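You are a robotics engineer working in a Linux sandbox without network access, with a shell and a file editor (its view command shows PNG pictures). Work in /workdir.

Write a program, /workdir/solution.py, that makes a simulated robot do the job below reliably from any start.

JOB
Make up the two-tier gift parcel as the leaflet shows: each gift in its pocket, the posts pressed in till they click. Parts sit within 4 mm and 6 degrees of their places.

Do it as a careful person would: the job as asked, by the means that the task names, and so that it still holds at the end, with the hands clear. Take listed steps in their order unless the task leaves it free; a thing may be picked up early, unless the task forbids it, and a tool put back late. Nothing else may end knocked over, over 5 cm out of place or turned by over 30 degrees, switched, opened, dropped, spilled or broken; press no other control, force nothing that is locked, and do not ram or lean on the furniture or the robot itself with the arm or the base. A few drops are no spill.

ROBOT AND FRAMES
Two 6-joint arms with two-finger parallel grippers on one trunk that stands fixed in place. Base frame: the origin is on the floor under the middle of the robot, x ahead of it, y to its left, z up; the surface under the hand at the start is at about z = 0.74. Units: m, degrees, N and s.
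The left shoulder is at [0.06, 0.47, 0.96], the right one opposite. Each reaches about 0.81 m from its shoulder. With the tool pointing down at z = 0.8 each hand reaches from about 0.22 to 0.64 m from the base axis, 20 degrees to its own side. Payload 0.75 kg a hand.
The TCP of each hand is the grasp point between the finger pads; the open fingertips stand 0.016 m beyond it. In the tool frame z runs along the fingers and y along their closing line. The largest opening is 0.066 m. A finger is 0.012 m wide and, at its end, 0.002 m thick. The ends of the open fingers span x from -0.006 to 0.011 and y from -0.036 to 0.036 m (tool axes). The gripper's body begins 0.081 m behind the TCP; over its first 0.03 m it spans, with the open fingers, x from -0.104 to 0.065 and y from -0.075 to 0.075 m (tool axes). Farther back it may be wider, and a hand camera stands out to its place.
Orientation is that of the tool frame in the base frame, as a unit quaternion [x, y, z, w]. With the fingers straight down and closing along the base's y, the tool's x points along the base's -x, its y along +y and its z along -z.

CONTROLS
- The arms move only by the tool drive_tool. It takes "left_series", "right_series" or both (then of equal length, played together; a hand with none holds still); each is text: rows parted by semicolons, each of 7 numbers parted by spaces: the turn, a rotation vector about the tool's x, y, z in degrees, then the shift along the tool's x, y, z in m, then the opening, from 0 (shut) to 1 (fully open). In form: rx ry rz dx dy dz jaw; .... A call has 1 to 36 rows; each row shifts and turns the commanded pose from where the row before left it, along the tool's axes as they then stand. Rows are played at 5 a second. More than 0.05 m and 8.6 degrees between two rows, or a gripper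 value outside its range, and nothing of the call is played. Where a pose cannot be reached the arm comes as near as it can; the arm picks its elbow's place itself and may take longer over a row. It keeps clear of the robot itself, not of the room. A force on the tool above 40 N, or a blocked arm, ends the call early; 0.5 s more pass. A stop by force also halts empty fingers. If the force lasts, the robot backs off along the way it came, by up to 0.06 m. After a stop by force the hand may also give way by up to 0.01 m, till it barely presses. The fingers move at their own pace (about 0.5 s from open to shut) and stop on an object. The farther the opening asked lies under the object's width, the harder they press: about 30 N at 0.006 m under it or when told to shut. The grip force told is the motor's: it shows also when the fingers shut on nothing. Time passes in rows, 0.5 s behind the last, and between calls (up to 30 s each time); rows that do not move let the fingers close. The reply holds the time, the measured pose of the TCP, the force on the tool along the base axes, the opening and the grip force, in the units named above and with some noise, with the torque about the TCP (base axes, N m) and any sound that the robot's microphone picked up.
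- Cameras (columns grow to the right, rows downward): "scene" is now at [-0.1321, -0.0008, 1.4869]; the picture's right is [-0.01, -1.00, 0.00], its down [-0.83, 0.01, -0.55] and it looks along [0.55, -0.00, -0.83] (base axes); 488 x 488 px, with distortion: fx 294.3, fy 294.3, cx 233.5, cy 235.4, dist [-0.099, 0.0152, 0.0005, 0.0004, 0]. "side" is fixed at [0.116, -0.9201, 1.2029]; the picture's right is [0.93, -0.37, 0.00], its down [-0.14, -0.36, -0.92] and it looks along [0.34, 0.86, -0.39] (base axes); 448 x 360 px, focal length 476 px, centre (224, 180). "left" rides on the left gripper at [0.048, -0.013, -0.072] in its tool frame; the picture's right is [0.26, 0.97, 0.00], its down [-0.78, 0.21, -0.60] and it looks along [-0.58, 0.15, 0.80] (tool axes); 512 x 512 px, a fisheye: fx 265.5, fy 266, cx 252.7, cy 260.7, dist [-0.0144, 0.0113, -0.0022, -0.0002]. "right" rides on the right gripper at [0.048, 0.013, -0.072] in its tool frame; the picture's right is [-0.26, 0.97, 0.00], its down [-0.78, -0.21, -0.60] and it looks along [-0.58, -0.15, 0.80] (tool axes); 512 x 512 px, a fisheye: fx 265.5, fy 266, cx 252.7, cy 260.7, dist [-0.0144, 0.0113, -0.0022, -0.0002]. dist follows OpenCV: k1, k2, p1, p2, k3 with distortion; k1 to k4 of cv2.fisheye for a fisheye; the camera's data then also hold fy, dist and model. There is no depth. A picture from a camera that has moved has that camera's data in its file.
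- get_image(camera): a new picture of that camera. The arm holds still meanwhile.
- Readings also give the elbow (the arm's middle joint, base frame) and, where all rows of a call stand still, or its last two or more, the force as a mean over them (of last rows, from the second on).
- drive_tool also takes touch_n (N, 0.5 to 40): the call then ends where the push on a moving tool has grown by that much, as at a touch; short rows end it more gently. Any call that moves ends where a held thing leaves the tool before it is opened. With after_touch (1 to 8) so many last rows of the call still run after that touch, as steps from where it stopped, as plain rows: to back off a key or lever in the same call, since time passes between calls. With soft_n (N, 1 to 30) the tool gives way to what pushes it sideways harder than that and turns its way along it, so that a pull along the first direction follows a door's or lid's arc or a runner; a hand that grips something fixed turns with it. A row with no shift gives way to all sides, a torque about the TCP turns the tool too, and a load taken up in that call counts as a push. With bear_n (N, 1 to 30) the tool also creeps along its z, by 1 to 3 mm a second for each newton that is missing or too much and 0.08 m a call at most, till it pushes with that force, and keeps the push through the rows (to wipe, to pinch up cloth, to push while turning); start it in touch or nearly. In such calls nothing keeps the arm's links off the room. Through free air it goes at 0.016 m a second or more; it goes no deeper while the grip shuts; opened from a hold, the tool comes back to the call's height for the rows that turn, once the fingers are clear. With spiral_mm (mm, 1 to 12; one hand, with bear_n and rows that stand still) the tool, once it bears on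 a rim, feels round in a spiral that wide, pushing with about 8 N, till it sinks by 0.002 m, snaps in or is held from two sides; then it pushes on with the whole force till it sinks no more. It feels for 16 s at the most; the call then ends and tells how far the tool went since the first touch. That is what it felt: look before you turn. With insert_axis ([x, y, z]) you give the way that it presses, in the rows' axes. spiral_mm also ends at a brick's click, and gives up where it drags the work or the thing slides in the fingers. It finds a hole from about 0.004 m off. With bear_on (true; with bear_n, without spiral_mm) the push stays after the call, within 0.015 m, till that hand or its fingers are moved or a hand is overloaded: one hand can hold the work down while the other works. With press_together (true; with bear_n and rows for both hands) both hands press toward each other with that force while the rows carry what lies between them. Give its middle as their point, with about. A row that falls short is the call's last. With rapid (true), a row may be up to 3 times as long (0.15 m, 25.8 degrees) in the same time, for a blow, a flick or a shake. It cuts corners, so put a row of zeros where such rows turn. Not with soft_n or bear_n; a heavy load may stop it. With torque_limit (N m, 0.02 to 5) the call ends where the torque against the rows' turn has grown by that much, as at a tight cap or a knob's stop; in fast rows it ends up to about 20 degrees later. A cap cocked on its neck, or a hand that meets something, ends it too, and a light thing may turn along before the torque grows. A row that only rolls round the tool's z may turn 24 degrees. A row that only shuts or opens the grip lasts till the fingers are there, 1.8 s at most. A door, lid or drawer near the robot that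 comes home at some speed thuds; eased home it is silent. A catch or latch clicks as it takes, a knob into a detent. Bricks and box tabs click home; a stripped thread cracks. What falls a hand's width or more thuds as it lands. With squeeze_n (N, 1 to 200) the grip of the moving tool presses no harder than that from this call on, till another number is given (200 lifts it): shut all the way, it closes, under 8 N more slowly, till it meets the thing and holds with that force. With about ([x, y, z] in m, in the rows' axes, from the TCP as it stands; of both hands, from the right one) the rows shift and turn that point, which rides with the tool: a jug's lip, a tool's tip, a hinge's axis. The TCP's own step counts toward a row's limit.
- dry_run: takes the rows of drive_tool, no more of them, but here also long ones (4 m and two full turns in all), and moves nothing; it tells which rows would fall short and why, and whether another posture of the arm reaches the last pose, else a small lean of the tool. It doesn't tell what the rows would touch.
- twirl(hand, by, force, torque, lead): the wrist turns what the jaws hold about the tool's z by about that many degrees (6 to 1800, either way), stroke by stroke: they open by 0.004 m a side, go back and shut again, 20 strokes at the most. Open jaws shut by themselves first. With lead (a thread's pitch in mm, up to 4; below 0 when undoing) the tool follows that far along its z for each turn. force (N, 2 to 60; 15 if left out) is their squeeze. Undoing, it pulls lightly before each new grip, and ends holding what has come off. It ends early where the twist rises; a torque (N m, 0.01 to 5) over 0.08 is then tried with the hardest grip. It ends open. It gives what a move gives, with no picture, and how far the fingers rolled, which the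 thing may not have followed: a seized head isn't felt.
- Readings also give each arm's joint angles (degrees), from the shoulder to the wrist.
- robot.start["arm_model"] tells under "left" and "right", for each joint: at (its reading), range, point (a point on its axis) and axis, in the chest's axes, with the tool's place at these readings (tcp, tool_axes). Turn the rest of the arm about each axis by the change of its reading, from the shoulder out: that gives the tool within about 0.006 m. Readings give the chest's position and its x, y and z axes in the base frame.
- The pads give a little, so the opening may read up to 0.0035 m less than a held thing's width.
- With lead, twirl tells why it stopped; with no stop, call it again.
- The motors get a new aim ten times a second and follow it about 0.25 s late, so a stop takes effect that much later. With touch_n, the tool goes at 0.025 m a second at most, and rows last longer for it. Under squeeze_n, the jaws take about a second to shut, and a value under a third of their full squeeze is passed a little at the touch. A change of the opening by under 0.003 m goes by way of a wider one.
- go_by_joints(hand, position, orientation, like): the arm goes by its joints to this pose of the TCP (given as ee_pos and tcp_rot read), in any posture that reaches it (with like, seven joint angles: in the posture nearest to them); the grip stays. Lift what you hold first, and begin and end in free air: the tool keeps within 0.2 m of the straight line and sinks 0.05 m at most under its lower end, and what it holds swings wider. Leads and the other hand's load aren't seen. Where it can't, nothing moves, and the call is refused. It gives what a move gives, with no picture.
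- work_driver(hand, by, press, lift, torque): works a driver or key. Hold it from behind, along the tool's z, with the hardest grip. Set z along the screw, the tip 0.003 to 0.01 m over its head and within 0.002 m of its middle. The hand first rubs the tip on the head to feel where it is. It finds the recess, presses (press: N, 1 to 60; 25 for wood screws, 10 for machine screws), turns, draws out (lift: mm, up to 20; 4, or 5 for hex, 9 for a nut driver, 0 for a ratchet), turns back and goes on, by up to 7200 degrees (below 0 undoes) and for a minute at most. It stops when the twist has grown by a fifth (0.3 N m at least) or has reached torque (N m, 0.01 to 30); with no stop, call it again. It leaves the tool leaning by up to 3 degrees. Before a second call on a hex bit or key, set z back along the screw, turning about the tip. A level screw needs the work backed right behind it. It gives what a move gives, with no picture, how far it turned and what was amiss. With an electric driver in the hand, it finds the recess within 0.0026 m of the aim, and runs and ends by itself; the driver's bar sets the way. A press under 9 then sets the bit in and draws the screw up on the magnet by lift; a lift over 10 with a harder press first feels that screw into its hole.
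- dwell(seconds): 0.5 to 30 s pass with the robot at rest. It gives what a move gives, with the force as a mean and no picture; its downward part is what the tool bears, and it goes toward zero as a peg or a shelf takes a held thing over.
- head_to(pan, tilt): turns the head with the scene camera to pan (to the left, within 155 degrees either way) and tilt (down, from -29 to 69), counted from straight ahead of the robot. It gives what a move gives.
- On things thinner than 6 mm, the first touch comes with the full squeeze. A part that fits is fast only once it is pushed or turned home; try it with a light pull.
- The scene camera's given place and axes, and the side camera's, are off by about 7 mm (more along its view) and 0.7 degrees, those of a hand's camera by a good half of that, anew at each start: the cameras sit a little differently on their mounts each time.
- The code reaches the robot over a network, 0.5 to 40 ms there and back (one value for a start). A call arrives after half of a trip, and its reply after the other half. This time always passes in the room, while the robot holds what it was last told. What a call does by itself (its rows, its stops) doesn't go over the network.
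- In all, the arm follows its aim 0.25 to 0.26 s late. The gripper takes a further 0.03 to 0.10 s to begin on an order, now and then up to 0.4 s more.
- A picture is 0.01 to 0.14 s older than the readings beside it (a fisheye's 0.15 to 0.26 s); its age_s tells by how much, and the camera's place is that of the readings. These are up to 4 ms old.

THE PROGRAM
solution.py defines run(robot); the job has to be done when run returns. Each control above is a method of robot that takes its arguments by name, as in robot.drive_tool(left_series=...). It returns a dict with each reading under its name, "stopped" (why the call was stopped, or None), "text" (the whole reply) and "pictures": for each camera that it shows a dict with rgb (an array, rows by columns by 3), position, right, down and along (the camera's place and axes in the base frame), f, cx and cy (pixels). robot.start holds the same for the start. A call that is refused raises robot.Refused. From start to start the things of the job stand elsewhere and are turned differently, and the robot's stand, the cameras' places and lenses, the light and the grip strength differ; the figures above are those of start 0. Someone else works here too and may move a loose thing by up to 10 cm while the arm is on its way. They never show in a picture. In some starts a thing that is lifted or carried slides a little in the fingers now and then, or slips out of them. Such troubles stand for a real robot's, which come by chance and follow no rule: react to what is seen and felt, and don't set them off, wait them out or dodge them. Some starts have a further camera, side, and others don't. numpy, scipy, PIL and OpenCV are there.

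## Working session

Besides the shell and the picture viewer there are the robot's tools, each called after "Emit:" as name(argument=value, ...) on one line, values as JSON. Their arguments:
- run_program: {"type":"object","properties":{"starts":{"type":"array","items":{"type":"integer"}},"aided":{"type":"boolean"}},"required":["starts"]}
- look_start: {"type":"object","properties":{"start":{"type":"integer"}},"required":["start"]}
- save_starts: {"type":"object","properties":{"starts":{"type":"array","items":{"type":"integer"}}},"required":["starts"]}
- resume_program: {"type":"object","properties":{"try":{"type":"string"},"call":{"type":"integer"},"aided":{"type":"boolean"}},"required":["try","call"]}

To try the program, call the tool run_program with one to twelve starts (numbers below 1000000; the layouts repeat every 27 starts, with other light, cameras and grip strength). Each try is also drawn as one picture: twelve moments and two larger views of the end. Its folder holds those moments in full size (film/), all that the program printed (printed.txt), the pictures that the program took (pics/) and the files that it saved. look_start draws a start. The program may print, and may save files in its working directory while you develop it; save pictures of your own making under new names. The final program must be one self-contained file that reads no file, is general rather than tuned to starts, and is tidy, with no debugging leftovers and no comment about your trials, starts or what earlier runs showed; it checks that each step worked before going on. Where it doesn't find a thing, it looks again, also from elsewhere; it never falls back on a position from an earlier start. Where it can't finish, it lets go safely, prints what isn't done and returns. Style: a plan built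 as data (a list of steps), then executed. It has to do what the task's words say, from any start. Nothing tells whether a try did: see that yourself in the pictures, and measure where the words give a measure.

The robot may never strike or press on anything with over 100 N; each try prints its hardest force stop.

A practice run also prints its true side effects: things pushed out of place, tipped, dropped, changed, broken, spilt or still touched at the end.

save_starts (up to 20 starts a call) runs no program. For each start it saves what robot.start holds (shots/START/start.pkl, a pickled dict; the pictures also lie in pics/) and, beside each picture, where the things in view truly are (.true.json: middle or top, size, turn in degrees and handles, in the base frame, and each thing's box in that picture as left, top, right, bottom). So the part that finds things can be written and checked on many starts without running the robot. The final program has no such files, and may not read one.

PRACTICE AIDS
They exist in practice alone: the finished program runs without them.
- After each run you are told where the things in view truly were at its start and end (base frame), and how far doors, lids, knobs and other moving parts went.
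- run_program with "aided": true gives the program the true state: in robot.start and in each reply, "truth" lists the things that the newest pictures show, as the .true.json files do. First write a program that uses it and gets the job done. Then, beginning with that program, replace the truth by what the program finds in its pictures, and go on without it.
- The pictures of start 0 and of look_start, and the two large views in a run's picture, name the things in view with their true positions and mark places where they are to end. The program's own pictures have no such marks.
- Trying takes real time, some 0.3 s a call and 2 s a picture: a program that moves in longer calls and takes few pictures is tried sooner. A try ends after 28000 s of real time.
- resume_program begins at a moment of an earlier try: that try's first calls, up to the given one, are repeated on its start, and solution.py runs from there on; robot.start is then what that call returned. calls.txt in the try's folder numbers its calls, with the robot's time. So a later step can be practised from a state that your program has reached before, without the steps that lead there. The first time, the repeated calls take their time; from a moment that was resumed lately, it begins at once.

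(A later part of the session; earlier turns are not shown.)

```bash
cd /workdir/dev; cat src/g_finding.py src/h_world.py
```

```text
# ---------------------------------------------------------------- finding things

MAP_PITCH = 3 * MM
MAP_XS, MAP_YS = np.arange(0.1, 0.92, MAP_PITCH), np.arange(-0.75, 0.75, MAP_PITCH)
BOARD = 8 * MM
GIFT_BOARD = Solid(block((-160, 160), (-130, 130), (-8, 0)), pitch=0.1)
PARTS_BOARD = Solid(block((-160, 160), (-140, 140), (-8, 0)), pitch=0.1)
HOLDERS = Solid(block((9, 42), (-38, 133), (0, 14)), block((15, 36), (-138, -52), (0, 10)),
                block((107, 134), (98, 126), (0, 17)), block((107, 134), (-126, -98), (0, 17)), pitch=0.1)
HOLDER_PLACES = {POST: block([25], (-22, 24, 70, 116), [0]), SIGN: block([25], [-95], [0]), ARCH: block([120], [0], [0])}
LEAFLET = Solid(np.vstack([block((-3, 260), (-213, 213), [0]), block([115], (-213, 213), [275])]), pitch=0.1)


def match(image, points, signs, yaws, height):
    """The level pose at which a pattern of signed points best fits a map of the table, with its score."""
    half, best = int(norm(points).max() / MAP_PITCH) + 1, (-np.inf, None)
    image = np.float32(image).reshape(len(MAP_XS), len(MAP_YS))
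    for yaw in yaws:
        template = np.zeros((2 * half + 1,) * 2, np.float32)
        np.add.at(template, tuple(np.round(carry(turn("z", yaw), points)[:, :2].T / MAP_PITCH).astype(int) + half), signs)
        _, score, _, (j, i) = cv2.minMaxLoc(cv2.filter2D(image, -1, template, borderType=cv2.BORDER_CONSTANT))
        best = max(best, (score / abs(signs).sum(), shift(MAP_XS[i], MAP_YS[j], height) @ turn("z", yaw)), key=first)
    return best


def match_rectangle(image, xs, ys, yaws, height, band=9):
    """The pose of a rectangle that is high in the map just inside its outline, and low just outside."""
    points = grid(*(np.arange(low - band + 0.5, high + band) for low, high in (xs, ys)), [0])
    inside = np.min([points[:, 0] - xs[0], xs[1] - points[:, 0], points[:, 1] - ys[0], ys[1] - points[:, 1]], axis=0)
    return match(image, points[inside < band] * MM, np.sign(inside[inside < band]), yaws, height)[1]


def mosaic(views, height):
    """The colours of a level plane: the median over the views that show it from near."""
    points = grid(MAP_XS, MAP_YS, [height])
    colours, counts = np.full((len(views), len(points), 3), 255, np.uint8), 0
    for layer, view in zip(colours, views):
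        pixels = view.project(points)
        seen = (sample(view.open, pixels) > 0) & (norm(points - view.eye) < 0.55)
        layer[seen], counts = sample(view.rgb, pixels[seen]), counts + seen
    median = np.sort(colours, axis=0)[counts // 2, np.arange(len(points))] * (counts > 0)[:, None]
    return np.float32(median).reshape(len(MAP_XS), len(MAP_YS), 3)


def find_fixtures(views):
    """The boards, their holders and the leaflet, and the pose of the table's near edge."""
    colours = mosaic(views, TABLE + BOARD)
    wood, paleness = likeness(colours, "wood"), np.log(colours[..., 1:].mean(-1) + 5)
    around = cv2.GaussianBlur(paleness * wood, (0, 0), 6) / (cv2.GaussianBlur(wood, (0, 0), 6) + 1e-6)
    relief, yaws = np.clip(paleness - around, -0.12, 0.12) * wood, np.arange(-12, 12.1, 0.75)
    gift_board = match_rectangle(relief * (MAP_YS > -0.05), (-160, 160), (-130, 130), yaws, TABLE + BOARD)
    parts_board = match_rectangle(relief * (MAP_YS < 0.0), (-160, 160), (-140, 140), yaws, TABLE + BOARD)
    colours = mosaic(views, TABLE)
    wood, paper = likeness(colours, "wood"), likeness(colours, "paper")
    leaflet = match_rectangle((paper - wood) * (MAP_XS > 0.45)[:, None], (0, 400), (-210, 210), yaws[::2], TABLE, band=15)
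    tint = np.minimum(1 - colours.min(-1) / (colours.max(-1) + 1), 0.4) * wood - 0.25 * colours.any(-1)
    edge = match_rectangle(tint * (MAP_XS < 0.45)[:, None], (0, 400), (-450, 450), yaws[8:-8], TABLE, band=15)
    return {GIFT_BOARD: gift_board, PARTS_BOARD: parts_board, HOLDERS: parts_board, LEAFLET: leaflet}, edge


def spot_tray(view, tray, height, bodies):
    """The level pose at which a tray best explains the green in a view of the whole table."""
    points = grid(MAP_XS, MAP_YS, [height])
    votes = (2 * greenness(sample(view.rgb, view.project(points))) - 1) * view.sees(points, bodies)
    score, pose = match(votes, *tray.pattern(np.array([0, 0, 9.0]), MAP_PITCH / 2), range(0, 360, 4), height)
    if score < 0.3:
        raise Trouble(f"the {tray.name} is not in sight")
    fits = [fit(tray, pose @ turn("z", flip), [view], spread(8, 8, 5, 0.7, 0.7, 4), (3, 2, 2)) for flip in (0, 180)]
    pose = level(max(fits, key=lambda found: found.matched).pose)
    return shift(z=height - pose[2, 3]) @ pose


def sight_tray(view, tray, pose):
    """Fits a tray in a view whose camera may point some degrees off."""
    points, signs = tray.pattern(carry(inverse(pose), view.eye), 6 * MM)
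    seen = view.sees(carry(pose, points), view.own_hand())
    green = cv2.GaussianBlur(2 * greenness(view.rgb.astype(np.float32)) - 1, (0, 0), 3)
    swing = grid(np.arange(-10.5, 10.6, 1.5), np.arange(-10.5, 10.6, 1.5), (-4, 0, 4)).T
    poses = view.pose @ turn("x", swing[0]) @ turn("y", swing[1]) @ turn("z", swing[2]) @ inverse(view.pose) @ pose
    scores = sample(green, view.project(carry(poses, points[seen]))) @ signs[seen]
    return fit(tray, poses[scores.argmax()], [view], spread(30, 30, 30, 8, 8, 8), (8, 6, 4, 2, 2))


def in_sight(view, kind, pose, bodies):
    """The share of a part that a view can show."""
    return view.sees(carry(pose, kind.skin[:20]), [*bodies, *view.own_hand()]).mean()


def best_views(views, kind, pose, bodies, count=6):
    """The views that show most of a part, and show it largest."""
    worth = [in_sight(view, kind, pose, bodies) / norm(view.eye - pose[:3, 3]) for view in views]
    return [views[index] for index in np.argsort(worth)[::-1][:count] if worth[index] >= 0.3 * max(worth)]


def votes_for(kind, rest, ground, views):
    """For each place on a map of the ground, how well the views agree on a patch of the part's paint above it."""
    middle = kind.resting(rest, (0, 0, 0))[2, 3]
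    span = 0.3 * np.ptp(carry(rest, kind.pieces[0] if kind is ARCH else kind.corners)[:, 2])
    points = ground + grid([0], [0], [middle - span, middle, middle + span])[:, None, None]
    shown, total = 0, 3.0
    for view in views:
        pixels = view.project(points)
        weights = sample(view.open, pixels) / np.maximum(norm(points - view.eye), 0.25) ** 2
        shown = shown + sample(view.painted(kind.paints[0], bool(kind.seal)), pixels) / 255 * weights
        total = total + weights
    votes, size = (shown / total).mean(0), np.median(np.ptp(kind.pieces[0], axis=0)) / (ground[1, 0, 0] - ground[0, 0, 0])
    return cv2.GaussianBlur(votes, (0, 0), 0.25 * size) - cv2.GaussianBlur(votes, (0, 0), size + 1)


def turn_seal_up(kind, pose, views, bodies):
    """Turns the pose end over end if the gold seal shows at its foot, or is missing at its top."""
    evidence = 3 * pose[2, 2]
    for view, end in itertools.product(views, (1, -1)):
        points = carry(pose, block((-4, 0, 4), (-4, 0, 4), [end * kind.seal / MM]))
        sight = view.eye - points.mean(0)
        facing = end * unit(sight) @ pose[:3, 2]
        if facing > 0.2 and view.sees(points, [*bodies, *view.own_hand()]).all():
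            gold = likeness(sample(view.rgb, view.project(points)), "gold", view.balance).mean()
            evidence += end * np.clip(6 * gold - 0.5, -1, 1) * facing / norm(sight)
    return pose if evidence >= 0 else pose @ turn("y", 180)


def refine(kind, pose, views, bodies, doubt=spread(8, 8, 4, 8, 8, 15), reaches=(7, 5, 3, 2, 2), axes=UPRIGHT):
    """Fits a part from a rough pose; gives how sure the find is, and the pose."""
    found = fit(kind, pose, views, doubt, reaches, bodies, axes)
    check = fit(kind, found.pose, views, doubt * 1e-3, (5,), bodies)
    return check.quality * kind.filling(found.pose, views, bodies), found.pose


def climb(kind, pose, views):
    """Shifts and tips a resting part till it best fills its paint; gives that filling and the pose."""
    ground = carry(pose, kind.corners)[:, 2].min()
    for scale in (1, 1, 0.7, 0.5, 0.3):
        x, y, rx, ry, rz = (scale * np.r_[np.zeros((1, 5)), np.random.randn(90, 5)] * [4 * MM, 4 * MM, 7, 7, 8]).T
        poses = shift(*pose[:3, 3]) @ shift(x, y) @ turn("x", rx) @ turn("y", ry) @ turn("z", rz) @ shift(*-pose[:3, 3]) @ pose
        poses[:, 2, 3] += ground - carry(poses, kind.corners)[..., 2].min(1)
        scores = kind.filling(poses, views)
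        pose = poses[scores.argmax()]
    return scores.max(), pose


def examine(kind, place, views, bodies):
    """How sure it is that a part rests about the given place, and its pose there."""
    views = best_views(views, kind, kind.resting(UPRIGHT, place), bodies)
    steps = np.linspace(-0.5, 0.5, 7) * min(norm(kind.corners[:, :2]).max() + 0.008, 0.05)
    x, y, yaw = grid(steps, steps, np.arange(0, 360, 15)).T
    guesses = []
    for rest in kind.rests:
        chosen = yaw < (360 / (kind.turns or 360) if abs(rest[2, 2]) > 0.5 else 180 if kind.seal else 360)
        poses = shift(*place) @ shift(x[chosen], y[chosen]) @ turn("z", yaw[chosen]) @ kind.resting(rest, (0, 0, 0))
        scores = kind.filling(poses, views)
        guesses.append((scores.max(), poses[scores.argmax()]))
    guesses = [climb(kind, pose, views) if score > 0.15 else (score, pose) for score, pose in guesses]
    floor = max(0.3, max(guesses, key=first)[0] - 0.15)
    sureness, pose = max([refine(kind, pose, views, bodies) for score, pose in guesses if score > floor],
                         key=first, default=(0.0, None))
    return sureness, turn_seal_up(kind, pose, views, bodies) if kind.seal and sureness else pose


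# ---------------------------------------------------------------- calibration

BLIND_HEIGHT, BLIND_REACH = 0.93, 0.68      # where the hands keep till they know what stands on the table


def calibration_postures(arm, target, count):
    """Postures in which the fingers point at the target, as unlike each other as can be."""
    distance, tilt, sway, roll = grid((0.18, 0.23, 0.28, 0.33), range(0, 61, 15), (-25, 0, 25), range(-60, 61, 30)).T
    poses = (shift(*target) @ turn("z", heading(target - arm.shoulder)) @ turn("y", 180 - tilt)
             @ turn("x", sway) @ turn("z", roll) @ shift(z=-distance))
    hand = carry(poses, np.r_[HAND_BODY.corners, np.zeros((1, 3))])
    joints = arm.solve(poses[arm.reaches(poses) & (hand[..., 2].min(1) > BLIND_HEIGHT) & (hand[..., 0].max(1) < BLIND_REACH)])
    scaled = joints / (joints.std(0) + 3)
    chosen = [norm(scaled - scaled.mean(0)).argmin()]
    while len(chosen) < min(count, len(joints)):
        chosen.append(norm(scaled[:, None] - scaled[chosen]).min(1).argmax())
    return joints[chosen]


def colour_balance(views):
    """The gains at which a camera shows the table top in its usual colour."""
    pixels = np.vstack([view.rgb[::6, ::6].reshape(-1, 3) for view in views])
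    pixels = pixels[likeness(pixels, "wood") > 0.5]
    darker = pixels[np.argsort(pixels[:, 1])[len(pixels) // 5:len(pixels) // 2]]
    return np.array([154, 122, 88]) / np.median(darker, axis=0)


def calibrate_mount(arm, views):
    """Finds the camera's place on the hand from the edges of the fingertips."""
    steady = copy.copy(views[0])
    steady.rgb = np.mean([view.rgb for view in views], axis=0).astype(np.float32)
    steady.pose = arm.told_mount
    tips = FingerTips(np.mean([view.width for view in views]))
    fits = [fit(tips, shift(*start), [steady], spread(8, 8, 12, 0.5, 0.5, 0.5), (14, 9, 5, 3, 2), hand_hides=False)
            for start in grid((-6, 0, 6), (-6, 0, 6), (-8, 0, 8)) * MM]
    found = max(fits, key=lambda each: each.matched)
    arm.mount = inverse(found.pose) @ arm.told_mount
    return found


def calibrate_arms(arms, sightings, poses):
    """Finds the arms' errors, and where the trays stand, from sightings (arm, view, tray, fit)."""
    trays, data = list(poses), []
    for arm, view, tray, found in sightings:
        scatter = inverse(found.information) + np.diag(spread(0.3, 0.3, 0.3, 0.06, 0.06, 0.06) ** 2)
        data.append((arms.index(arm), view.joints, trays.index(tray), arm.mount @ inverse(view.pose) @ found.pose,
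                     np.linalg.cholesky(inverse(scatter)).T))
    which, joints, where, seen, weights = map(np.array, zip(*data))

    def adopt(values):
        for arm, (base, offsets, flange) in zip(arms, values[:36].reshape(2, 3, 6)):
            arm.base = arm.told_base @ twist(base * spread(4, 3, 1.5, 0.25, 0.4, 0))
            arm.offsets = offsets * [0.5, 0.5, 0.5, 2.5, 2.5, 2.5]
            arm.flange = twist(flange * spread(1, 1, 1, 0.15, 0.15, 0))
        return np.array([poses[tray] @ twist(change * spread(20, 20, 0.5 if tray is LARGE_TRAY else 3, 0, 0, 3))
                         for tray, change in zip(trays, values[36:].reshape(-1, 6))])

    def misfit(values):
        true = adopt(values)[where]
        found = np.array([arm.forward(joints) for arm in arms])[which, np.arange(len(which))] @ seen
        errors = np.c_[found[:, :3, 3] - true[:, :3, 3], untwist(found @ inverse(true))[:, 3:]]
        return np.r_[(weights @ errors[..., None]).ravel(), values]

    values = least_squares(misfit, np.zeros(36 + 6 * len(trays))).x
    result = least_squares(misfit, values, loss="soft_l1", f_scale=2.0)
    return dict(zip(trays, adopt(result.x))), result


# ---------------------------------------------------------------- what stands where

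SURE = 0.3      # a find that is surer than this is believed


@dataclass(eq=False)
class Seat:
    """A part's place in a tray."""
    kind: Kind
    tray: Tray
    local: np.ndarray       # the part's pose in the tray's frame
    depth: float            # how far it goes in
    clicks: bool = False


def seats(kinds, tray, hollows, depth=None, clicks=False):
    depth = depth or tray.depth
    return [Seat(kind, tray, shift(hollow.x * MM, hollow.y * MM, kind.foot - depth), depth, clicks)
            for kind, hollow in zip(kinds, hollows)]


@dataclass(eq=False)
class Part:
    kind: Kind
    local: np.ndarray       # the pose in the host's frame
    host: object = None     # the tray that it sits in, or the arm that holds it
    seat: Seat = None

    @property
    def pose(self):
        return self.host.pose @ self.local if self.host else self.local

    @pose.setter
    def pose(self, pose):
        self.local = inverse(self.host.pose) @ pose if self.host else pose

    def attach(self, host, seat=None):
        pose = self.pose
        self.host, self.seat = host, seat
        self.pose = pose


class Terrain:
    """The heights of bodies on the table, each grown by several margins."""

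    MARGINS = np.array([1.5, 4, 8, 16]) * MM
    CELL, CORNER, SHAPE = 2 * MM, np.array([0.0, -0.8]), np.array([500, 800])

    def __init__(self, fixed, movable=()):
        self.movable = list(movable)
        self.heights = np.tile(np.float32(TABLE + self.MARGINS), (*self.SHAPE, 1))
        self.owners = np.full(self.heights.shape, -1, np.int8)
        owned = [(-1, *body) for body in fixed] + [(index, part.kind, part.pose) for index, part in enumerate(movable)]
        for owner, solid, pose in owned:
            for corners, planes in zip(solid.pieces, solid.planes):
                self.add(owner, carry(pose, corners), planes @ inverse(pose))

    def add(self, owner, corners, planes):
        low, high = self.cells(np.array([corners.min(0) - 0.02, corners.max(0) + 0.02]))
        window = tuple(map(slice, low, high))
        places = np.dstack(np.mgrid[window]) * self.CELL + self.CORNER
        slopes = np.where(abs(planes[:, 2]) < 1e-6, 1e-6, planes[:, 2])
        limits = (self.MARGINS[:, None] - (places @ planes[:, :2].T + planes[:, 3])[:, :, None]) / slopes
        top, bottom = limits[..., slopes > 0].min(-1), limits[..., slopes < 0].max(-1)
        higher = (top > bottom) & (top > self.heights[window])
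        self.heights[window][higher], self.owners[window][higher] = top[higher], owner

    def cells(self, points):
        return np.clip(np.int32((points[..., :2] - self.CORNER) / self.CELL + 0.5), 0, self.SHAPE - 1)

    def under(self, points):
        """The height of what lies under the points."""
        return self.heights[(*np.moveaxis(self.cells(points), -1, 0), 0)] - self.MARGINS[0]

    def room(self, points):
        """How many of the margins each point keeps."""
        return (points[..., 2:] > self.heights[tuple(np.moveaxis(self.cells(points), -1, 0))]).sum(-1)

    def hits(self, points, margins):
        """For each set of points, which movable parts, and last whether any fixed body, are within the margins."""
        where = *np.moveaxis(self.cells(points), -1, 0), margins
        inside, hit = points[..., 2] < self.heights[where], np.zeros((len(points), len(self.movable) + 1), bool)
        hit[inside.nonzero()[0], self.owners[where][inside]] = True
        return hit


class World:
    """What is known to stand on the table."""

    def __init__(self):
        self.parts, self.fixtures, self.edge = [], {}, None

    def loose(self, kind):
        return [part for part in self.parts if part.kind is kind and not part.host]

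    def tray(self, kind):
        for part in self.parts:
            if part.kind is kind:
                return part
        raise Trouble(f"the {kind.name} is not found")

    def seated(self, seat):
        return any(part.seat is seat for part in self.parts)

    def bodies(self, but=()):
        return [(part.kind, part.pose) for part in self.parts if part not in but] + list(self.fixtures.items())

    def screens(self, but=()):
        """The bodies that can hide a part."""
        return [body for body in self.bodies(but) if body[0] not in (GIFT_BOARD, PARTS_BOARD)]

    def terrain(self, but=(), more=()):
        movable = [part for kind in GIFTS for part in self.loose(kind) if part not in but]
        return Terrain([*self.bodies([*but, *movable]), *more], movable)

    def inland(self, points):
        """How far the points lie from the table's near edge."""
        return carry(inverse(self.edge), points)[..., 0]

    def refit(self, part, views):
        """Fits a part anew where it is thought to be, and tells whether it is there."""
        screens = self.screens([part])
        views = best_views(views, part.kind, part.pose, screens)
        flat = isinstance(part.kind, Tray) or part.seat
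        sureness, pose = refine(part.kind, part.pose, views, screens,
                                spread(5, 5, 1.5, 1, 1, 3) if flat else spread(5, 5, 2, 4, 4, 8))
        trace('  refit',part.kind.name,len(views),'%.2f'%sureness,off(pose,part.pose)); shot(views[0],'refit %s %.2f'%(part.kind.name,sureness),(part.kind,pose),(part.kind,part.pose))  #D
        if sureness > SURE:
            part.pose = pose
        return sureness > SURE

    def missing(self, views):
        """The parts that the views show not to be where they were."""
        gone = []
        for part in self.parts:
            screens = self.screens([part])
            clear = [view for view in views if in_sight(view, part.kind, part.pose, screens) > 0.5]
            if clear and not isinstance(part.host, Arm) and part.kind.filling(part.pose, clear, screens) < 0.15:
                gone.append(part)
        return gone

    def seek(self, kinds, views, least):
        """Looks for a part of each of the kinds and strikes off those found; gives the best doubtful pose for the others."""
        ground = grid(MAP_XS[::2], MAP_YS[::2], [0.0]).reshape(len(MAP_XS[::2]), -1, 3)
        ground[..., 2] = Terrain([body for body in self.bodies() if body[0] not in (HOLDERS, LEAFLET)]).under(ground)
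        left, right = (norm((ground - shoulder)[..., :2]) for shoulder in SHOULDERS.values())
        off_leaflet = LEAFLET.distance(carry(inverse(self.fixtures[LEAFLET]), ground + [0, 0, 0.02])) > 0
        possible, screens, finds = ((left < 0.88) | (right < 0.62)) & (self.inland(ground) > 0) & off_leaflet, self.screens(), []
        for kind in dict.fromkeys(kinds):
            votes = np.max([votes_for(kind, rest, ground, views) for rest in kind.rests[:2]], axis=0)
            likely = possible & (votes > max(0.02, 0.25 * votes[possible].max()))
            places = peaks(votes[likely], ground[likely], kinds.count(kind) + 5, 0.035)
            places += [carry(self.fixtures[HOLDERS], place) for place in HOLDER_PLACES.get(kind, ())]
            finds += [(*examine(kind, place, views, screens), kind) for place in places]
        doubtful = {}
        for sureness, pose, kind in sorted(finds, key=first, reverse=True):
            if sureness > 0 and kind in kinds and self.has_room(kind, pose):
                trace('  find',kind.name,'%.2f'%sureness,pose[:3,3]*1e3,'lean %.0f'%lean(pose),'+' if sureness > least else '')  #D
                if sureness > least:
                    self.parts.append(Part(kind, pose))
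                    kinds.remove(kind)
                else:
                    doubtful.setdefault(kind, pose)
        return list(doubtful.values())

    def has_room(self, kind, pose):
        """Whether a part could be at the pose without lying inside something known."""
        points = carry(pose, kind.skin)
        inside = [solid.distance(carry(inverse(place), points)) < -MM for solid, place in self.bodies() if solid is not HOLDERS]
        return np.any([points[:, 2] < TABLE - 4 * MM, *inside], axis=0).mean() < 0.15
```

```bash
cd /workdir/dev; cat src/i_planning.py src/j_packer.py
```

```text
# ---------------------------------------------------------------- planning

MOVE_COST, ASIDE_COST = 3.0, 4.5
CRAMP_COSTS = np.array([0, 1.8, 0.5, 0.1, 0])     # by the margins that a finger keeps; the hand's body needs one more
LIFT = 30 * MM


@dataclass
class Move:
    """One carry of a part."""
    cost: float
    part: Part
    arm: Arm
    grasp: Grasp
    way: list               # poses of the part; the last is its goal
    blockers: list          # gifts that must be set aside first
    swept: np.ndarray       # points that the move needs free


def hand_costs(terrain, tools, openings):
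    """How cramped the hand is at each pose, and what it would hit."""
    fingers = finger_skin(openings)
    points = carry(tools, np.concatenate([fingers, np.broadcast_to(BODY_SKIN, (len(tools), *BODY_SKIN.shape))], axis=1))
    is_body = np.int8(np.arange(points.shape[1]) >= fingers.shape[1])
    hits = terrain.hits(points, is_body)
    costs = CRAMP_COSTS[np.maximum(terrain.room(points) - is_body, 0)].max(1) + ASIDE_COST * hits.sum(1)
    return np.where(hits[:, -1], np.inf, costs), hits


def hold_costs(arms, kind, pose, terrain):
    """The cost of holding a part at a pose: by arm, symmetry and grasp."""
    tools = pose @ kind.symmetries[:, None] @ np.array([grasp.pose for grasp in kind.grasps])
    openings = np.array([grasp.opening for grasp in kind.grasps])
    costs = np.full((len(arms), *tools.shape[:2]), np.inf)
    for index, arm in enumerate(arms):
        chosen = (tools[..., 2, 2] < -0.35) & (norm(arm.wrist(tools)) < FULL_REACH)
        chosen[chosen] = arm.reaches(tools[chosen]) & arm.reaches(shift(z=0.6 * LIFT) @ tools[chosen])
        costs[index][chosen] = arm.strain(tools[chosen]) + hand_costs(terrain, tools[chosen], openings[chosen.nonzero()[1]])[0]
    return costs


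def free_spots(world, terrain, kind, keep_free):
    """Level, open places: some that suit each arm, and some that both arms reach."""
    places = np.c_[grid(*map(range, terrain.SHAPE)) * terrain.CELL + terrain.CORNER, np.zeros(terrain.SHAPE.prod())]
    places[:, 2] = terrain.under(places)
    heights = np.float32(places[:, 2]).reshape(terrain.SHAPE)
    empty = heights < TABLE + BOARD + 2 * MM
    empty[tuple(terrain.cells(keep_free).T)] = False
    even = cv2.morphologyEx(heights, cv2.MORPH_GRADIENT, np.ones((3, 3))) < 2 * MM
    room, flat = (cv2.distanceTransform(np.uint8(mask), cv2.DIST_L2, 3).ravel() * terrain.CELL for mask in (empty, empty & even))
    suits = (flat > kind.radius) & (world.inland(places) > 0.06) & (abs(places[:, 1]) < 0.52)
    places, room = places[suits], np.minimum(room[suits], 0.12)
    left, right = (norm((places - shoulder)[:, :2]) for shoulder in SHOULDERS.values())
    return [spot for reach, count in ((left, 4), (right, 1), (np.maximum(left, right), 3))
            for spot in peaks(room - np.maximum(0.5 * (reach - 0.48), 0) - np.maximum(0.35 - reach, 0), places, count, 0.06)]


def plan_move(world, arms, part, goal, by_stages, keep_free=np.zeros((0, 3)), whim=0.0):
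    """The first move of the cheapest way for a part to its goal, or with no goal to any free spot.

    By stages, the part may be set down on the way: to grasp it anew, stand it up or hand it over.
    """
    kind, terrain = part.kind, world.terrain([part])
    rests = [UPRIGHT] * (kind in GIFTS) + kind.rests[1:] * int(lean(part.pose) > 30)
    poses = [] if goal is None else [goal]
    for spot, rest in itertools.product(free_spots(world, terrain, kind, keep_free) if by_stages else [], rests):
        yaws = range(0, 360 // (kind.turns or 360), 15) if abs(rest[2, 2]) > 0.5 else range(0, 360, 30)
        poses += [shift(*spot) @ turn("z", yaw) @ kind.resting(rest, (0, 0, 0)) for yaw in yaws]
    holds = np.array([hold_costs(arms, kind, pose, terrain) for pose in [*poses, part.pose]])
    costs = holds.min(2)
    extras = MOVE_COST + np.array([grasp.cost for grasp in kind.grasps]) + whim * np.random.rand(len(kind.grasps))
    ends = np.where(np.arange(len(costs)) < (len(poses) if goal is None else 1), 0.0, np.inf)
    to_go = ends
    for _ in range(4):
        onward = costs + to_go[:, None, None]
        totals = costs + extras + onward[:-1].min(0, initial=np.inf)
        to_go = np.minimum(ends, totals.min((1, 2)))
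    if np.isinf(to_go[-1]):
        return None
    arm, index = np.unravel_index(totals[-1].argmin(), totals.shape[1:])
    stage, grasp = onward[:-1, arm, index].argmin(), kind.grasps[index]
    taken, set_down = kind.symmetries[holds[[-1, stage], arm, :, index].argmin(1)]
    tools = np.array([part.pose @ taken, poses[stage] @ set_down]) @ grasp.pose
    hits = hand_costs(terrain, tools, np.full(2, grasp.opening))[1].any(0)
    return Move(to_go[-1], part, arms[arm], replace(grasp, pose=taken @ grasp.pose), [poses[stage] @ set_down @ inverse(taken)],
                list(itertools.compress(terrain.movable, hits)), np.vstack(carry(tools, np.r_[BODY_SKIN, finger_skin(OPENING)])))


def plan_site(world, arms, places):
    """The move that takes the large tray to where the arms best reach its places; None if it can stay.

    Places are pairs of an arm's side and a point in the tray's frame.
    """
    tray = world.tray(LARGE_TRAY)
    terrain, rim = world.terrain([tray]), LARGE_TRAY.points[LARGE_TRAY.points[:, 2] < MM - LARGE_TRAY.foot]
    gap = (world.fixtures[GIFT_BOARD][:3, 3] + world.fixtures[PARTS_BOARD][:3, 3]) / 2
    x, y, yaw = grid(np.arange(0.1, 0.22, 0.005), np.arange(-0.08, 0.08, 0.005), range(0, 360, 15)).T
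    sites = shift(gap[0] - world.inland(gap) + x, gap[1] + y, tray.pose[2, 3]) @ turn("z", yaw)
    sites = sites[world.inland(carry(sites, LARGE_TRAY.corners)).min(1) > 12 * MM]
    sites = np.r_[[tray.pose], sites[~terrain.hits(carry(shift(z=12 * MM) @ sites, rim), 2)[:, -1]]]
    costs = angle_between(sites, tray.pose) / 45 + 2.0 * (np.arange(len(sites)) > 0)
    for side, point in places:
        costs += np.maximum(norm((carry(sites, point) - SHOULDERS[side])[:, :2]) - 0.6, 0) ** 3 / 0.07 ** 3
    best = None
    for index in np.argsort(costs)[:150]:
        for x, y in itertools.product((0, 0.5, 1), (0, -0.02, 0.02)):
            if costs[index] >= (best.cost if best else costs[0]):
                return best
            via = (1 - x) * tray.pose[:3, 3] + x * sites[index][:3, 3] + [0, y, 0]
            way = [tray.pose, *(shift(*(via - pose[:3, 3])) @ pose for pose in (tray.pose, sites[index])), sites[index]]
            poses = shift(z=20 * MM) @ np.vstack([[tray.pose], *(between(a, b, 8) for a, b in zip(way, way[1:]))])
            swept = carry(poses, rim)
            hits = terrain.hits(swept, 2).any(0) | np.r_[terrain.hits(swept, 3).any(0)[:-1], False]
            cost = costs[index] + 2.0 * hits.sum() + 10 * abs(y)
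            for arm in arms if not hits[-1] and cost < (best.cost if best else costs[0]) else ():
                for grasp in LARGE_TRAY.grasps:
                    tools = poses[::4] @ grasp.pose
                    total = cost + arm.strain(tools).max() if arm.reaches(tools).all() else np.inf
                    if total < (best.cost if best else costs[0]) and abs(np.diff(arm.solve(tools), axis=0)).max() < 120:
                        best = Move(total, tray, arm, grasp, way[1:], list(itertools.compress(terrain.movable, hits)), np.vstack(swept))
    return best


# ---------------------------------------------------------------- the work

UNKNOWN = Solid(block((150, 900), (-750, 750), (0, 120)), pitch=1.0), shift(z=TABLE)      # where a lost part may be
SURVEY = {"left": [(0.33, 0.02), (0.58, 0.02), (0.66, 0.25), (0.48, 0.22), (0.33, 0.25), (0.36, 0.48), (0.52, 0.48), (0.68, 0.46)],
          "right": [(0.5, -0.45), (0.52, -0.25), (0.58, -0.05), (0.36, -0.05)]}


class Lost(Trouble):
    """A thing is not where it was thought to be."""


class Packer:
    """The skills from which the plan is made."""

    def __init__(self, robot):
        self.link, self.world = Link(robot), World()
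        self.arms = [Arm(self.link, side) for side in SHOULDERS]
        self.whim = 0.0     # grows with each failure, so that another grasp is tried

    # ------------------------------------------------------------ going and looking

    def swing(self, arm, joints):
        """Goes to joint angles high above the table, before anything on it is known."""
        poses = arm.forward(np.linspace(arm.joints, joints, int(abs(joints - arm.joints).max() / 7) + 3)[1:])
        arm.follow(arm.nearest(shift(z=np.maximum(BLIND_HEIGHT - poses[:, 2, 3], 0)) @ poses), rests=2)

    def rise(self, arm, joints, height):
        """The way straight up from joint angles to a height."""
        pose = arm.forward(joints)
        climb = max(height - pose[2, 3], 0)
        return arm.nearest(shift(z=np.linspace(0, climb, int(climb / 0.025) + 2)) @ pose)

    def travel(self, arm, joints, more=()):
        """Goes to joint angles: up, across as low as is clear, and down."""
        for other in self.arms:
            if other is not arm and abs(other.joints - PARKED[other.side]).max() > 8 and joints is not PARKED[arm.side]:
                self.park(other, more)
        terrain = Terrain([*self.world.bodies([arm.load]), *more])
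        for height in np.arange(0.78, 1.16, 0.02):
            up, down = self.rise(arm, arm.joints, height), self.rise(arm, joints, height)[::-1]
            across = np.linspace(up[-1], down[0], 3 * int(abs((up[-1] - down[0]) / [4, 4, 5, 7, 7, 8]).max()) + 4)
            if not terrain.hits(arm.skin(across, arm.width), 3).any():
                return arm.follow(np.r_[up[1:], across[::3], down], rests=2)
        raise Trouble(f"the {arm.side} arm finds no clear way")

    def park(self, arm, more=()):
        self.travel(arm, PARKED[arm.side], more)

    def look(self, arm):
        return View(self.link.picture(arm.side), arm)

    def look_at(self, arm, target, bearing=0):
        """A view of a point, as nearly as can be from the given side of the arm."""
        terrain, screens = Terrain([*self.world.bodies(), UNKNOWN]), self.world.screens()
        aside, rise, distance, roll = grid(range(-75, 76, 15), range(30, 81, 10), (0.25, 0.29, 0.35, 0.42), (-30, 0, 30)).T
        cameras = (shift(*target) @ turn("z", heading(target - arm.shoulder) + aside) @ turn("y", 90 + rise)
                   @ turn("z", 90 + roll) @ shift(z=-distance) @ turn("x", -18))
        tools = cameras @ inverse(arm.mount)
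        costs = abs(aside - bearing) / 30 + abs(rise - 55) / 15 + 20 * distance + abs(roll) / 60
        for index in np.argsort(costs)[arm.reaches(tools)[np.argsort(costs)]]:
            skin = arm.skin(arm.solve(tools[[index]]), OPENING)
            if not terrain.hits(skin, 3).any() and (self.world.fixtures or skin[..., 0].max() < BLIND_REACH):
                self.travel(arm, arm.solve(tools[index]), [UNKNOWN])
                return [self.look(arm)]
        return []

    def nearest_arm(self, pose):
        return min(self.arms, key=lambda arm: norm(arm.shoulder - pose[:3, 3]))

    # ------------------------------------------------------------ getting to know the table

    def calibrate(self):
        """Finds the trays, and from many views of them the errors of the arms and their cameras."""
        for arm in self.arms:
            arm.anchor()
            self.swing(arm, PARKED[arm.side])
        self.link.call("head_to", pan=0, tilt=48)
        scene, poses, sightings = View(self.link.picture("scene")), {}, []
        for tray, ground in (LARGE_TRAY, TABLE), (SMALL_TRAY, TABLE + BOARD):
            poses[tray] = spot_tray(scene, tray, ground + tray.foot, list(poses.items()))
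        left, right = self.arms
        for arm, counts in (right, {SMALL_TRAY: 4, LARGE_TRAY: 6}), (left, {LARGE_TRAY: 8}):
            views = []
            for tray, count in counts.items():
                for joints in calibration_postures(arm, poses[tray][:3, 3], count):
                    self.swing(arm, joints)
                    views.append(self.look(arm))
                    found = sight_tray(views[-1], tray, poses[tray])
                    if found.quality > 0.5:
                        sightings.append((arm, views[-1], tray, found))
            calibrate_mount(arm, views)
            arm.balance = colour_balance(views)
            if arm is right:
                self.swing(arm, PARKED[arm.side])
        poses, result = calibrate_arms(self.arms, sightings, poses)
        trace('  calibrated',len(sightings),'rms %.2f'%np.sqrt((result.fun**2).mean()),*[a.offsets for a in self.arms])  #D
        self.world.parts = [Part(tray, pose) for tray, pose in poses.items()]
        for arm, view, _, _ in sightings:
            view.attach(arm)
        self.survey([view for _, view, _, _ in sightings])

    def survey(self, views=()):
        """Looks over the whole table, checks the known parts and seeks the others."""
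        world, views = self.world, list(views)
        for arm in self.arms:
            for place in SURVEY[arm.side]:
                views += self.look_at(arm, np.r_[place, TABLE + 0.02])
        world.fixtures, world.edge = find_fixtures(views)
        keep('survey',views)  #D
        for part in list(world.parts):
            if not part.seat and not world.refit(part, views):
                world.parts.remove(part)
        wanted = [seat.kind for seat in SEATS if seat.kind is not SMALL_TRAY]
        for part in world.parts:
            if part.kind in wanted:
                wanted.remove(part.kind)
        world.seek(wanted, views, 1.5 * SURE)
        for pose, bearing in itertools.product(world.seek(wanted, views, 1.2 * SURE), (-50, 0, 50)):
            views += self.look_at(self.nearest_arm(pose), pose[:3, 3], bearing)
        world.seek(wanted, views, 0.75 * SURE)
        trace('  still wanted',[k.name for k in wanted])  #D

    # ------------------------------------------------------------ handling

    def pick(self, move):
        """Looks at the part from above, grasps it and lifts it."""
        arm, part, grasp, world = move.arm, move.part, move.grasp, self.world
        terrain, tool = Terrain(world.bodies()), part.pose @ grasp.pose
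        hovers = arm.nearest(shift(z=np.arange(0.055, 0.25, 0.01)) @ tool)
        arm.set_jaw(OPENING, rests=0)
        self.travel(arm, hovers[terrain.hits(arm.skin(hovers, OPENING), 3)[:, -1].argmin()])
        arm.anchor()
        views = [self.look(arm)]
        if not world.refit(part, views):
            raise Lost(f"the {part.kind.name} has moved")
        if part.kind is LARGE_TRAY:
            part.pose = level(part.pose)
        tool = part.pose @ grasp.pose
        above = shift(*(LIFT * unit(np.cross(np.cross(tool[:3, 1], [0, 0, 1]), tool[:3, 1])))) @ tool
        arm.set_jaw(grasp.opening, rests=int(grasp.opening < OPENING))
        arm.slide(above, tool, step=7 * MM, rests=1, learn=True)
        trace('  at grasp',off(arm.pose,tool),'F',arm.push)  #D
        arm.set_jaw(0)
        trace('  closed %.1f of %.1f'%(arm.width*1e3,grasp.width*1e3),off(arm.pose,tool))  #D
        if not max(grasp.width - 5.5 * MM, 0.7 * MM) < arm.width < grasp.width + 3 * MM:
            raise Lost(f"the fingers missed the {part.kind.name}")
        astray = untwist(inverse(tool) @ arm.pose) * [1, 0, 1, 0, 1, 0]
        arm.load, part.host, part.local = part, arm, inverse(grasp.pose @ twist(astray))

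    def lift(self, arm, height=LIFT):
        arm.slide(shift(z=height) @ arm.pose, step=5 * MM, rests=1)

    def check_grip(self, arm, view):
        """Fits the held part anew, as it may have slid in the fingers."""
        part = arm.load
        sureness, pose = refine(part.kind, part.pose, [view], self.world.screens([part]), spread(4, 0.4, 4, 0.7, 5, 0.7),
                                (14, 10, 7, 4, 3, 2), arm.pose)
        trace('  in hand %.2f'%sureness,six(inverse(arm.pose)@pose@inverse(part.local)),'w %.1f'%(arm.width*1e3)); shot(view,'hand %s %.2f'%(part.kind.name,sureness),(part.kind,pose),(part.kind,part.pose))  #D
        if sureness > 0.5 * SURE:
            part.pose = pose

    def release(self, arm, opening, host=None, seat=None):
        """Lets go and draws the hand up."""
        arm.load.attach(host, seat)
        arm.load = None
        arm.set_jaw(opening)
        arm.slide(shift(z=2 * LIFT) @ arm.pose, step=8 * MM, rests=2)
        arm.anchor()

    def hover(self, arm, goal, depth):
        """Brings the load over its goal, and checks how it is held."""
        self.travel(arm, arm.nearest(shift(z=depth + LIFT) @ goal @ inverse(arm.load.local)))
        view = self.look(arm)
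        self.check_grip(arm, view)
        return view

    def set_down(self, move):
        arm, part, goal = move.arm, move.part, move.way[-1]
        self.pick(move)
        self.lift(arm)
        self.hover(arm, goal, 0.0)
        short = arm.land(goal, 0.0)
        trace('  set down, short %.1f'%(short*1e3))  #D
        self.release(arm, move.grasp.opening)
        if not self.world.refit(part, [self.look(arm)]):
            raise Lost(f"the {part.kind.name} did not stay where it was put")

    def insert(self, move, seat):
        arm, part, world = move.arm, move.part, self.world
        tray = world.tray(seat.tray)
        local = inverse(tray.pose) @ move.way[-1]
        self.pick(move)
        self.lift(arm)
        for attempt in range(5):
            view = self.hover(arm, tray.pose @ local, seat.depth)
            height = tray.pose[2, 3]
            if not world.refit(tray, [view]):
                trace('  TRAY NOT SEEN')  #D
            goal = tray.pose @ local
            tray.pose = shift(z=height - tray.pose[2, 3]) @ level(tray.pose)
            clicks = self.link.clicks
            short = arm.land(goal, seat.depth)
            trace('  LANDED',part.kind.name,'short %.1f'%(short*1e3),off(part.pose,goal))  #D
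            if short > seat.depth - 5 * MM:
                arm.play([], 5, bear_n=4, spiral_mm=5, insert_axis=list(-arm.told_pose[2, :3]))
                short = part.pose[2, 3] - goal[2, 3]
                trace('  SPIRAL short %.1f'%(short*1e3),off(part.pose,goal),arm.reply['stopped'],arm.push)  #D
            if short < seat.depth - 5 * MM:
                break
            self.lift(arm)
            arm.anchor()
        else:
            raise Trouble(f"the {part.kind.name} does not go in")
        while seat.clicks and self.link.clicks == clicks and arm.push < 14:
            arm.play(arm.told_joints(arm.aim) + [0, 0.3, 0.13, 0, 0, 0])
            trace('  press',off(part.pose,goal),arm.push,self.link.clicks-clicks)  #D
        self.release(arm, move.grasp.opening, tray, seat)
        part.local = local
        view = self.look(arm)
        world.refit(part, [view])
        part.local = local

    def clear_way(self, move, depth=0):
        """Sets aside one gift that stands in the way of a move, or in the way of that."""
        aside = plan_move(self.world, self.arms, move.blockers[0], None, True, move.swept, self.whim)
        if not aside or depth > 3:
            raise Trouble(f"the {move.blockers[0].kind.name} is in the way")
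        trace_move(aside,'aside')  #D
        if aside.blockers:
            self.clear_way(replace(aside, swept=np.r_[aside.swept, move.swept]), depth + 1)
        else:
            self.set_down(aside)

    # ------------------------------------------------------------ the steps

    def site_tray(self):
        """Sets the large tray down where both arms reach its places well."""
        places = [("left" if seat.kind in GIFTS else "right",
                   (seat.local if seat.tray is LARGE_TRAY else UPPER_TIER.local @ seat.local)[:3, 3]) for seat in SEATS]
        for _ in range(8):
            move = plan_site(self.world, self.arms, places)
            if move: trace_move(move,'site')  #D
            if not move or not move.blockers:
                break
            self.clear_way(move)
        if move and not move.blockers:
            arm, tray = move.arm, move.part
            self.pick(move)
            way = [shift(z=20 * MM) @ pose @ inverse(tray.local) for pose in (tray.pose, *move.way)]
            arm.slide(way[0], step=3 * MM, rests=1)
            trace('  lifted',off(arm.pose,way[0]),arm.lead)  #D
            arm.slide(*way[1:], step=6 * MM, swivel=3, rests=2)
            trace('  carried',off(arm.pose,way[-1]),arm.lead)  #D
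            self.check_grip(arm, self.look(arm))
            arm.land(move.way[-1], 0.0, TOUCH + 2)
            self.release(arm, move.grasp.opening)
            tray.pose = shift(z=move.way[-1][2, 3] - tray.pose[2, 3]) @ level(tray.pose)
            if not self.world.refit(tray, [self.look(arm)]):
                raise Lost("the large tray did not stay where it was put")
            tray.pose = shift(z=move.way[-1][2, 3] - tray.pose[2, 3]) @ level(tray.pose)

    def fill(self, seat):
        """Brings a part of the right kind to its seat."""
        world = self.world
        for _ in range(8):
            goal, parts = world.tray(seat.tray).pose @ seat.local, world.loose(seat.kind)
            if not parts:
                raise Lost(f"no {seat.kind.name} is found")
            for by_stages in False, True:
                moves = [plan_move(world, self.arms, part, goal, by_stages, whim=self.whim) for part in parts]
                move = min(filter(None, moves), key=lambda each: each.cost, default=None)
                if move and move.cost < 2 * MOVE_COST + 1:
                    break
            if not move:
                raise Trouble(f"no way is found to bring the {seat.kind.name} to its place")
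            trace_move(move,'fill')  #D
            if move.blockers:
                self.clear_way(move)
            elif norm(move.way[-1][:3, 3] - goal[:3, 3]) > MM:
                self.set_down(move)
            else:
                return self.insert(move, seat)
        raise Trouble(f"the {seat.kind.name} does not get nearer to its place")

    def fill_all(self, seats):
        """Fills seats, the farthest from the arm that brings their parts first."""
        shoulder = SHOULDERS["left" if seats[0].kind in GIFTS else "right"]
        tray = self.world.tray(seats[0].tray)
        for seat in sorted(seats, key=lambda each: -norm((tray.pose @ each.local)[:3, 3] - shoulder)):
            if not self.world.seated(seat):
                checkpoint(self,seat.kind.name)  #D
                self.fill(seat)


# ---------------------------------------------------------------- the plan

CARTONS = seats((TEA, COFFEE, DATES), LARGE_TRAY, CARTON_POCKETS)
JARS = seats((JAM, HONEY, JAM, HONEY), LARGE_TRAY, JAR_POCKETS)
POSTS = seats([POST] * 4, LARGE_TRAY, POST_HOLES, depth=14 * MM, clicks=True)
UPPER_TIER = Seat(SMALL_TRAY, LARGE_TRAY, shift(0, 35 * MM, 78.5 * MM + SMALL_TRAY.foot), 24.5 * MM)
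SWEETS = seats((BLUE, PINK, ORANGE, PINK, BLUE), SMALL_TRAY, SWEET_POCKETS)
GREETING = seats([SIGN], SMALL_TRAY, [SLOT])
HANDLE = seats([ARCH], SMALL_TRAY, [SMALL_TRAY.insert])
SEATS = CARTONS + JARS + POSTS + [UPPER_TIER] + SWEETS + GREETING + HANDLE

PLAN = [
    ("find the parts", Packer.calibrate),
    ("set the large tray within reach", Packer.site_tray),
    ("put the cartons in the back row", Packer.fill_all, CARTONS),
    ("put the jars in the front row", Packer.fill_all, JARS),
    ("press the posts in till they click", Packer.fill_all, POSTS),
    ("set the small tray on the posts", Packer.fill_all, [UPPER_TIER]),
    ("put the sweets in the small tray", Packer.fill_all, SWEETS),
    ("stand the sign in its slot", Packer.fill_all, GREETING),
    ("set the arch in its holes", Packer.fill_all, HANDLE),
]
```

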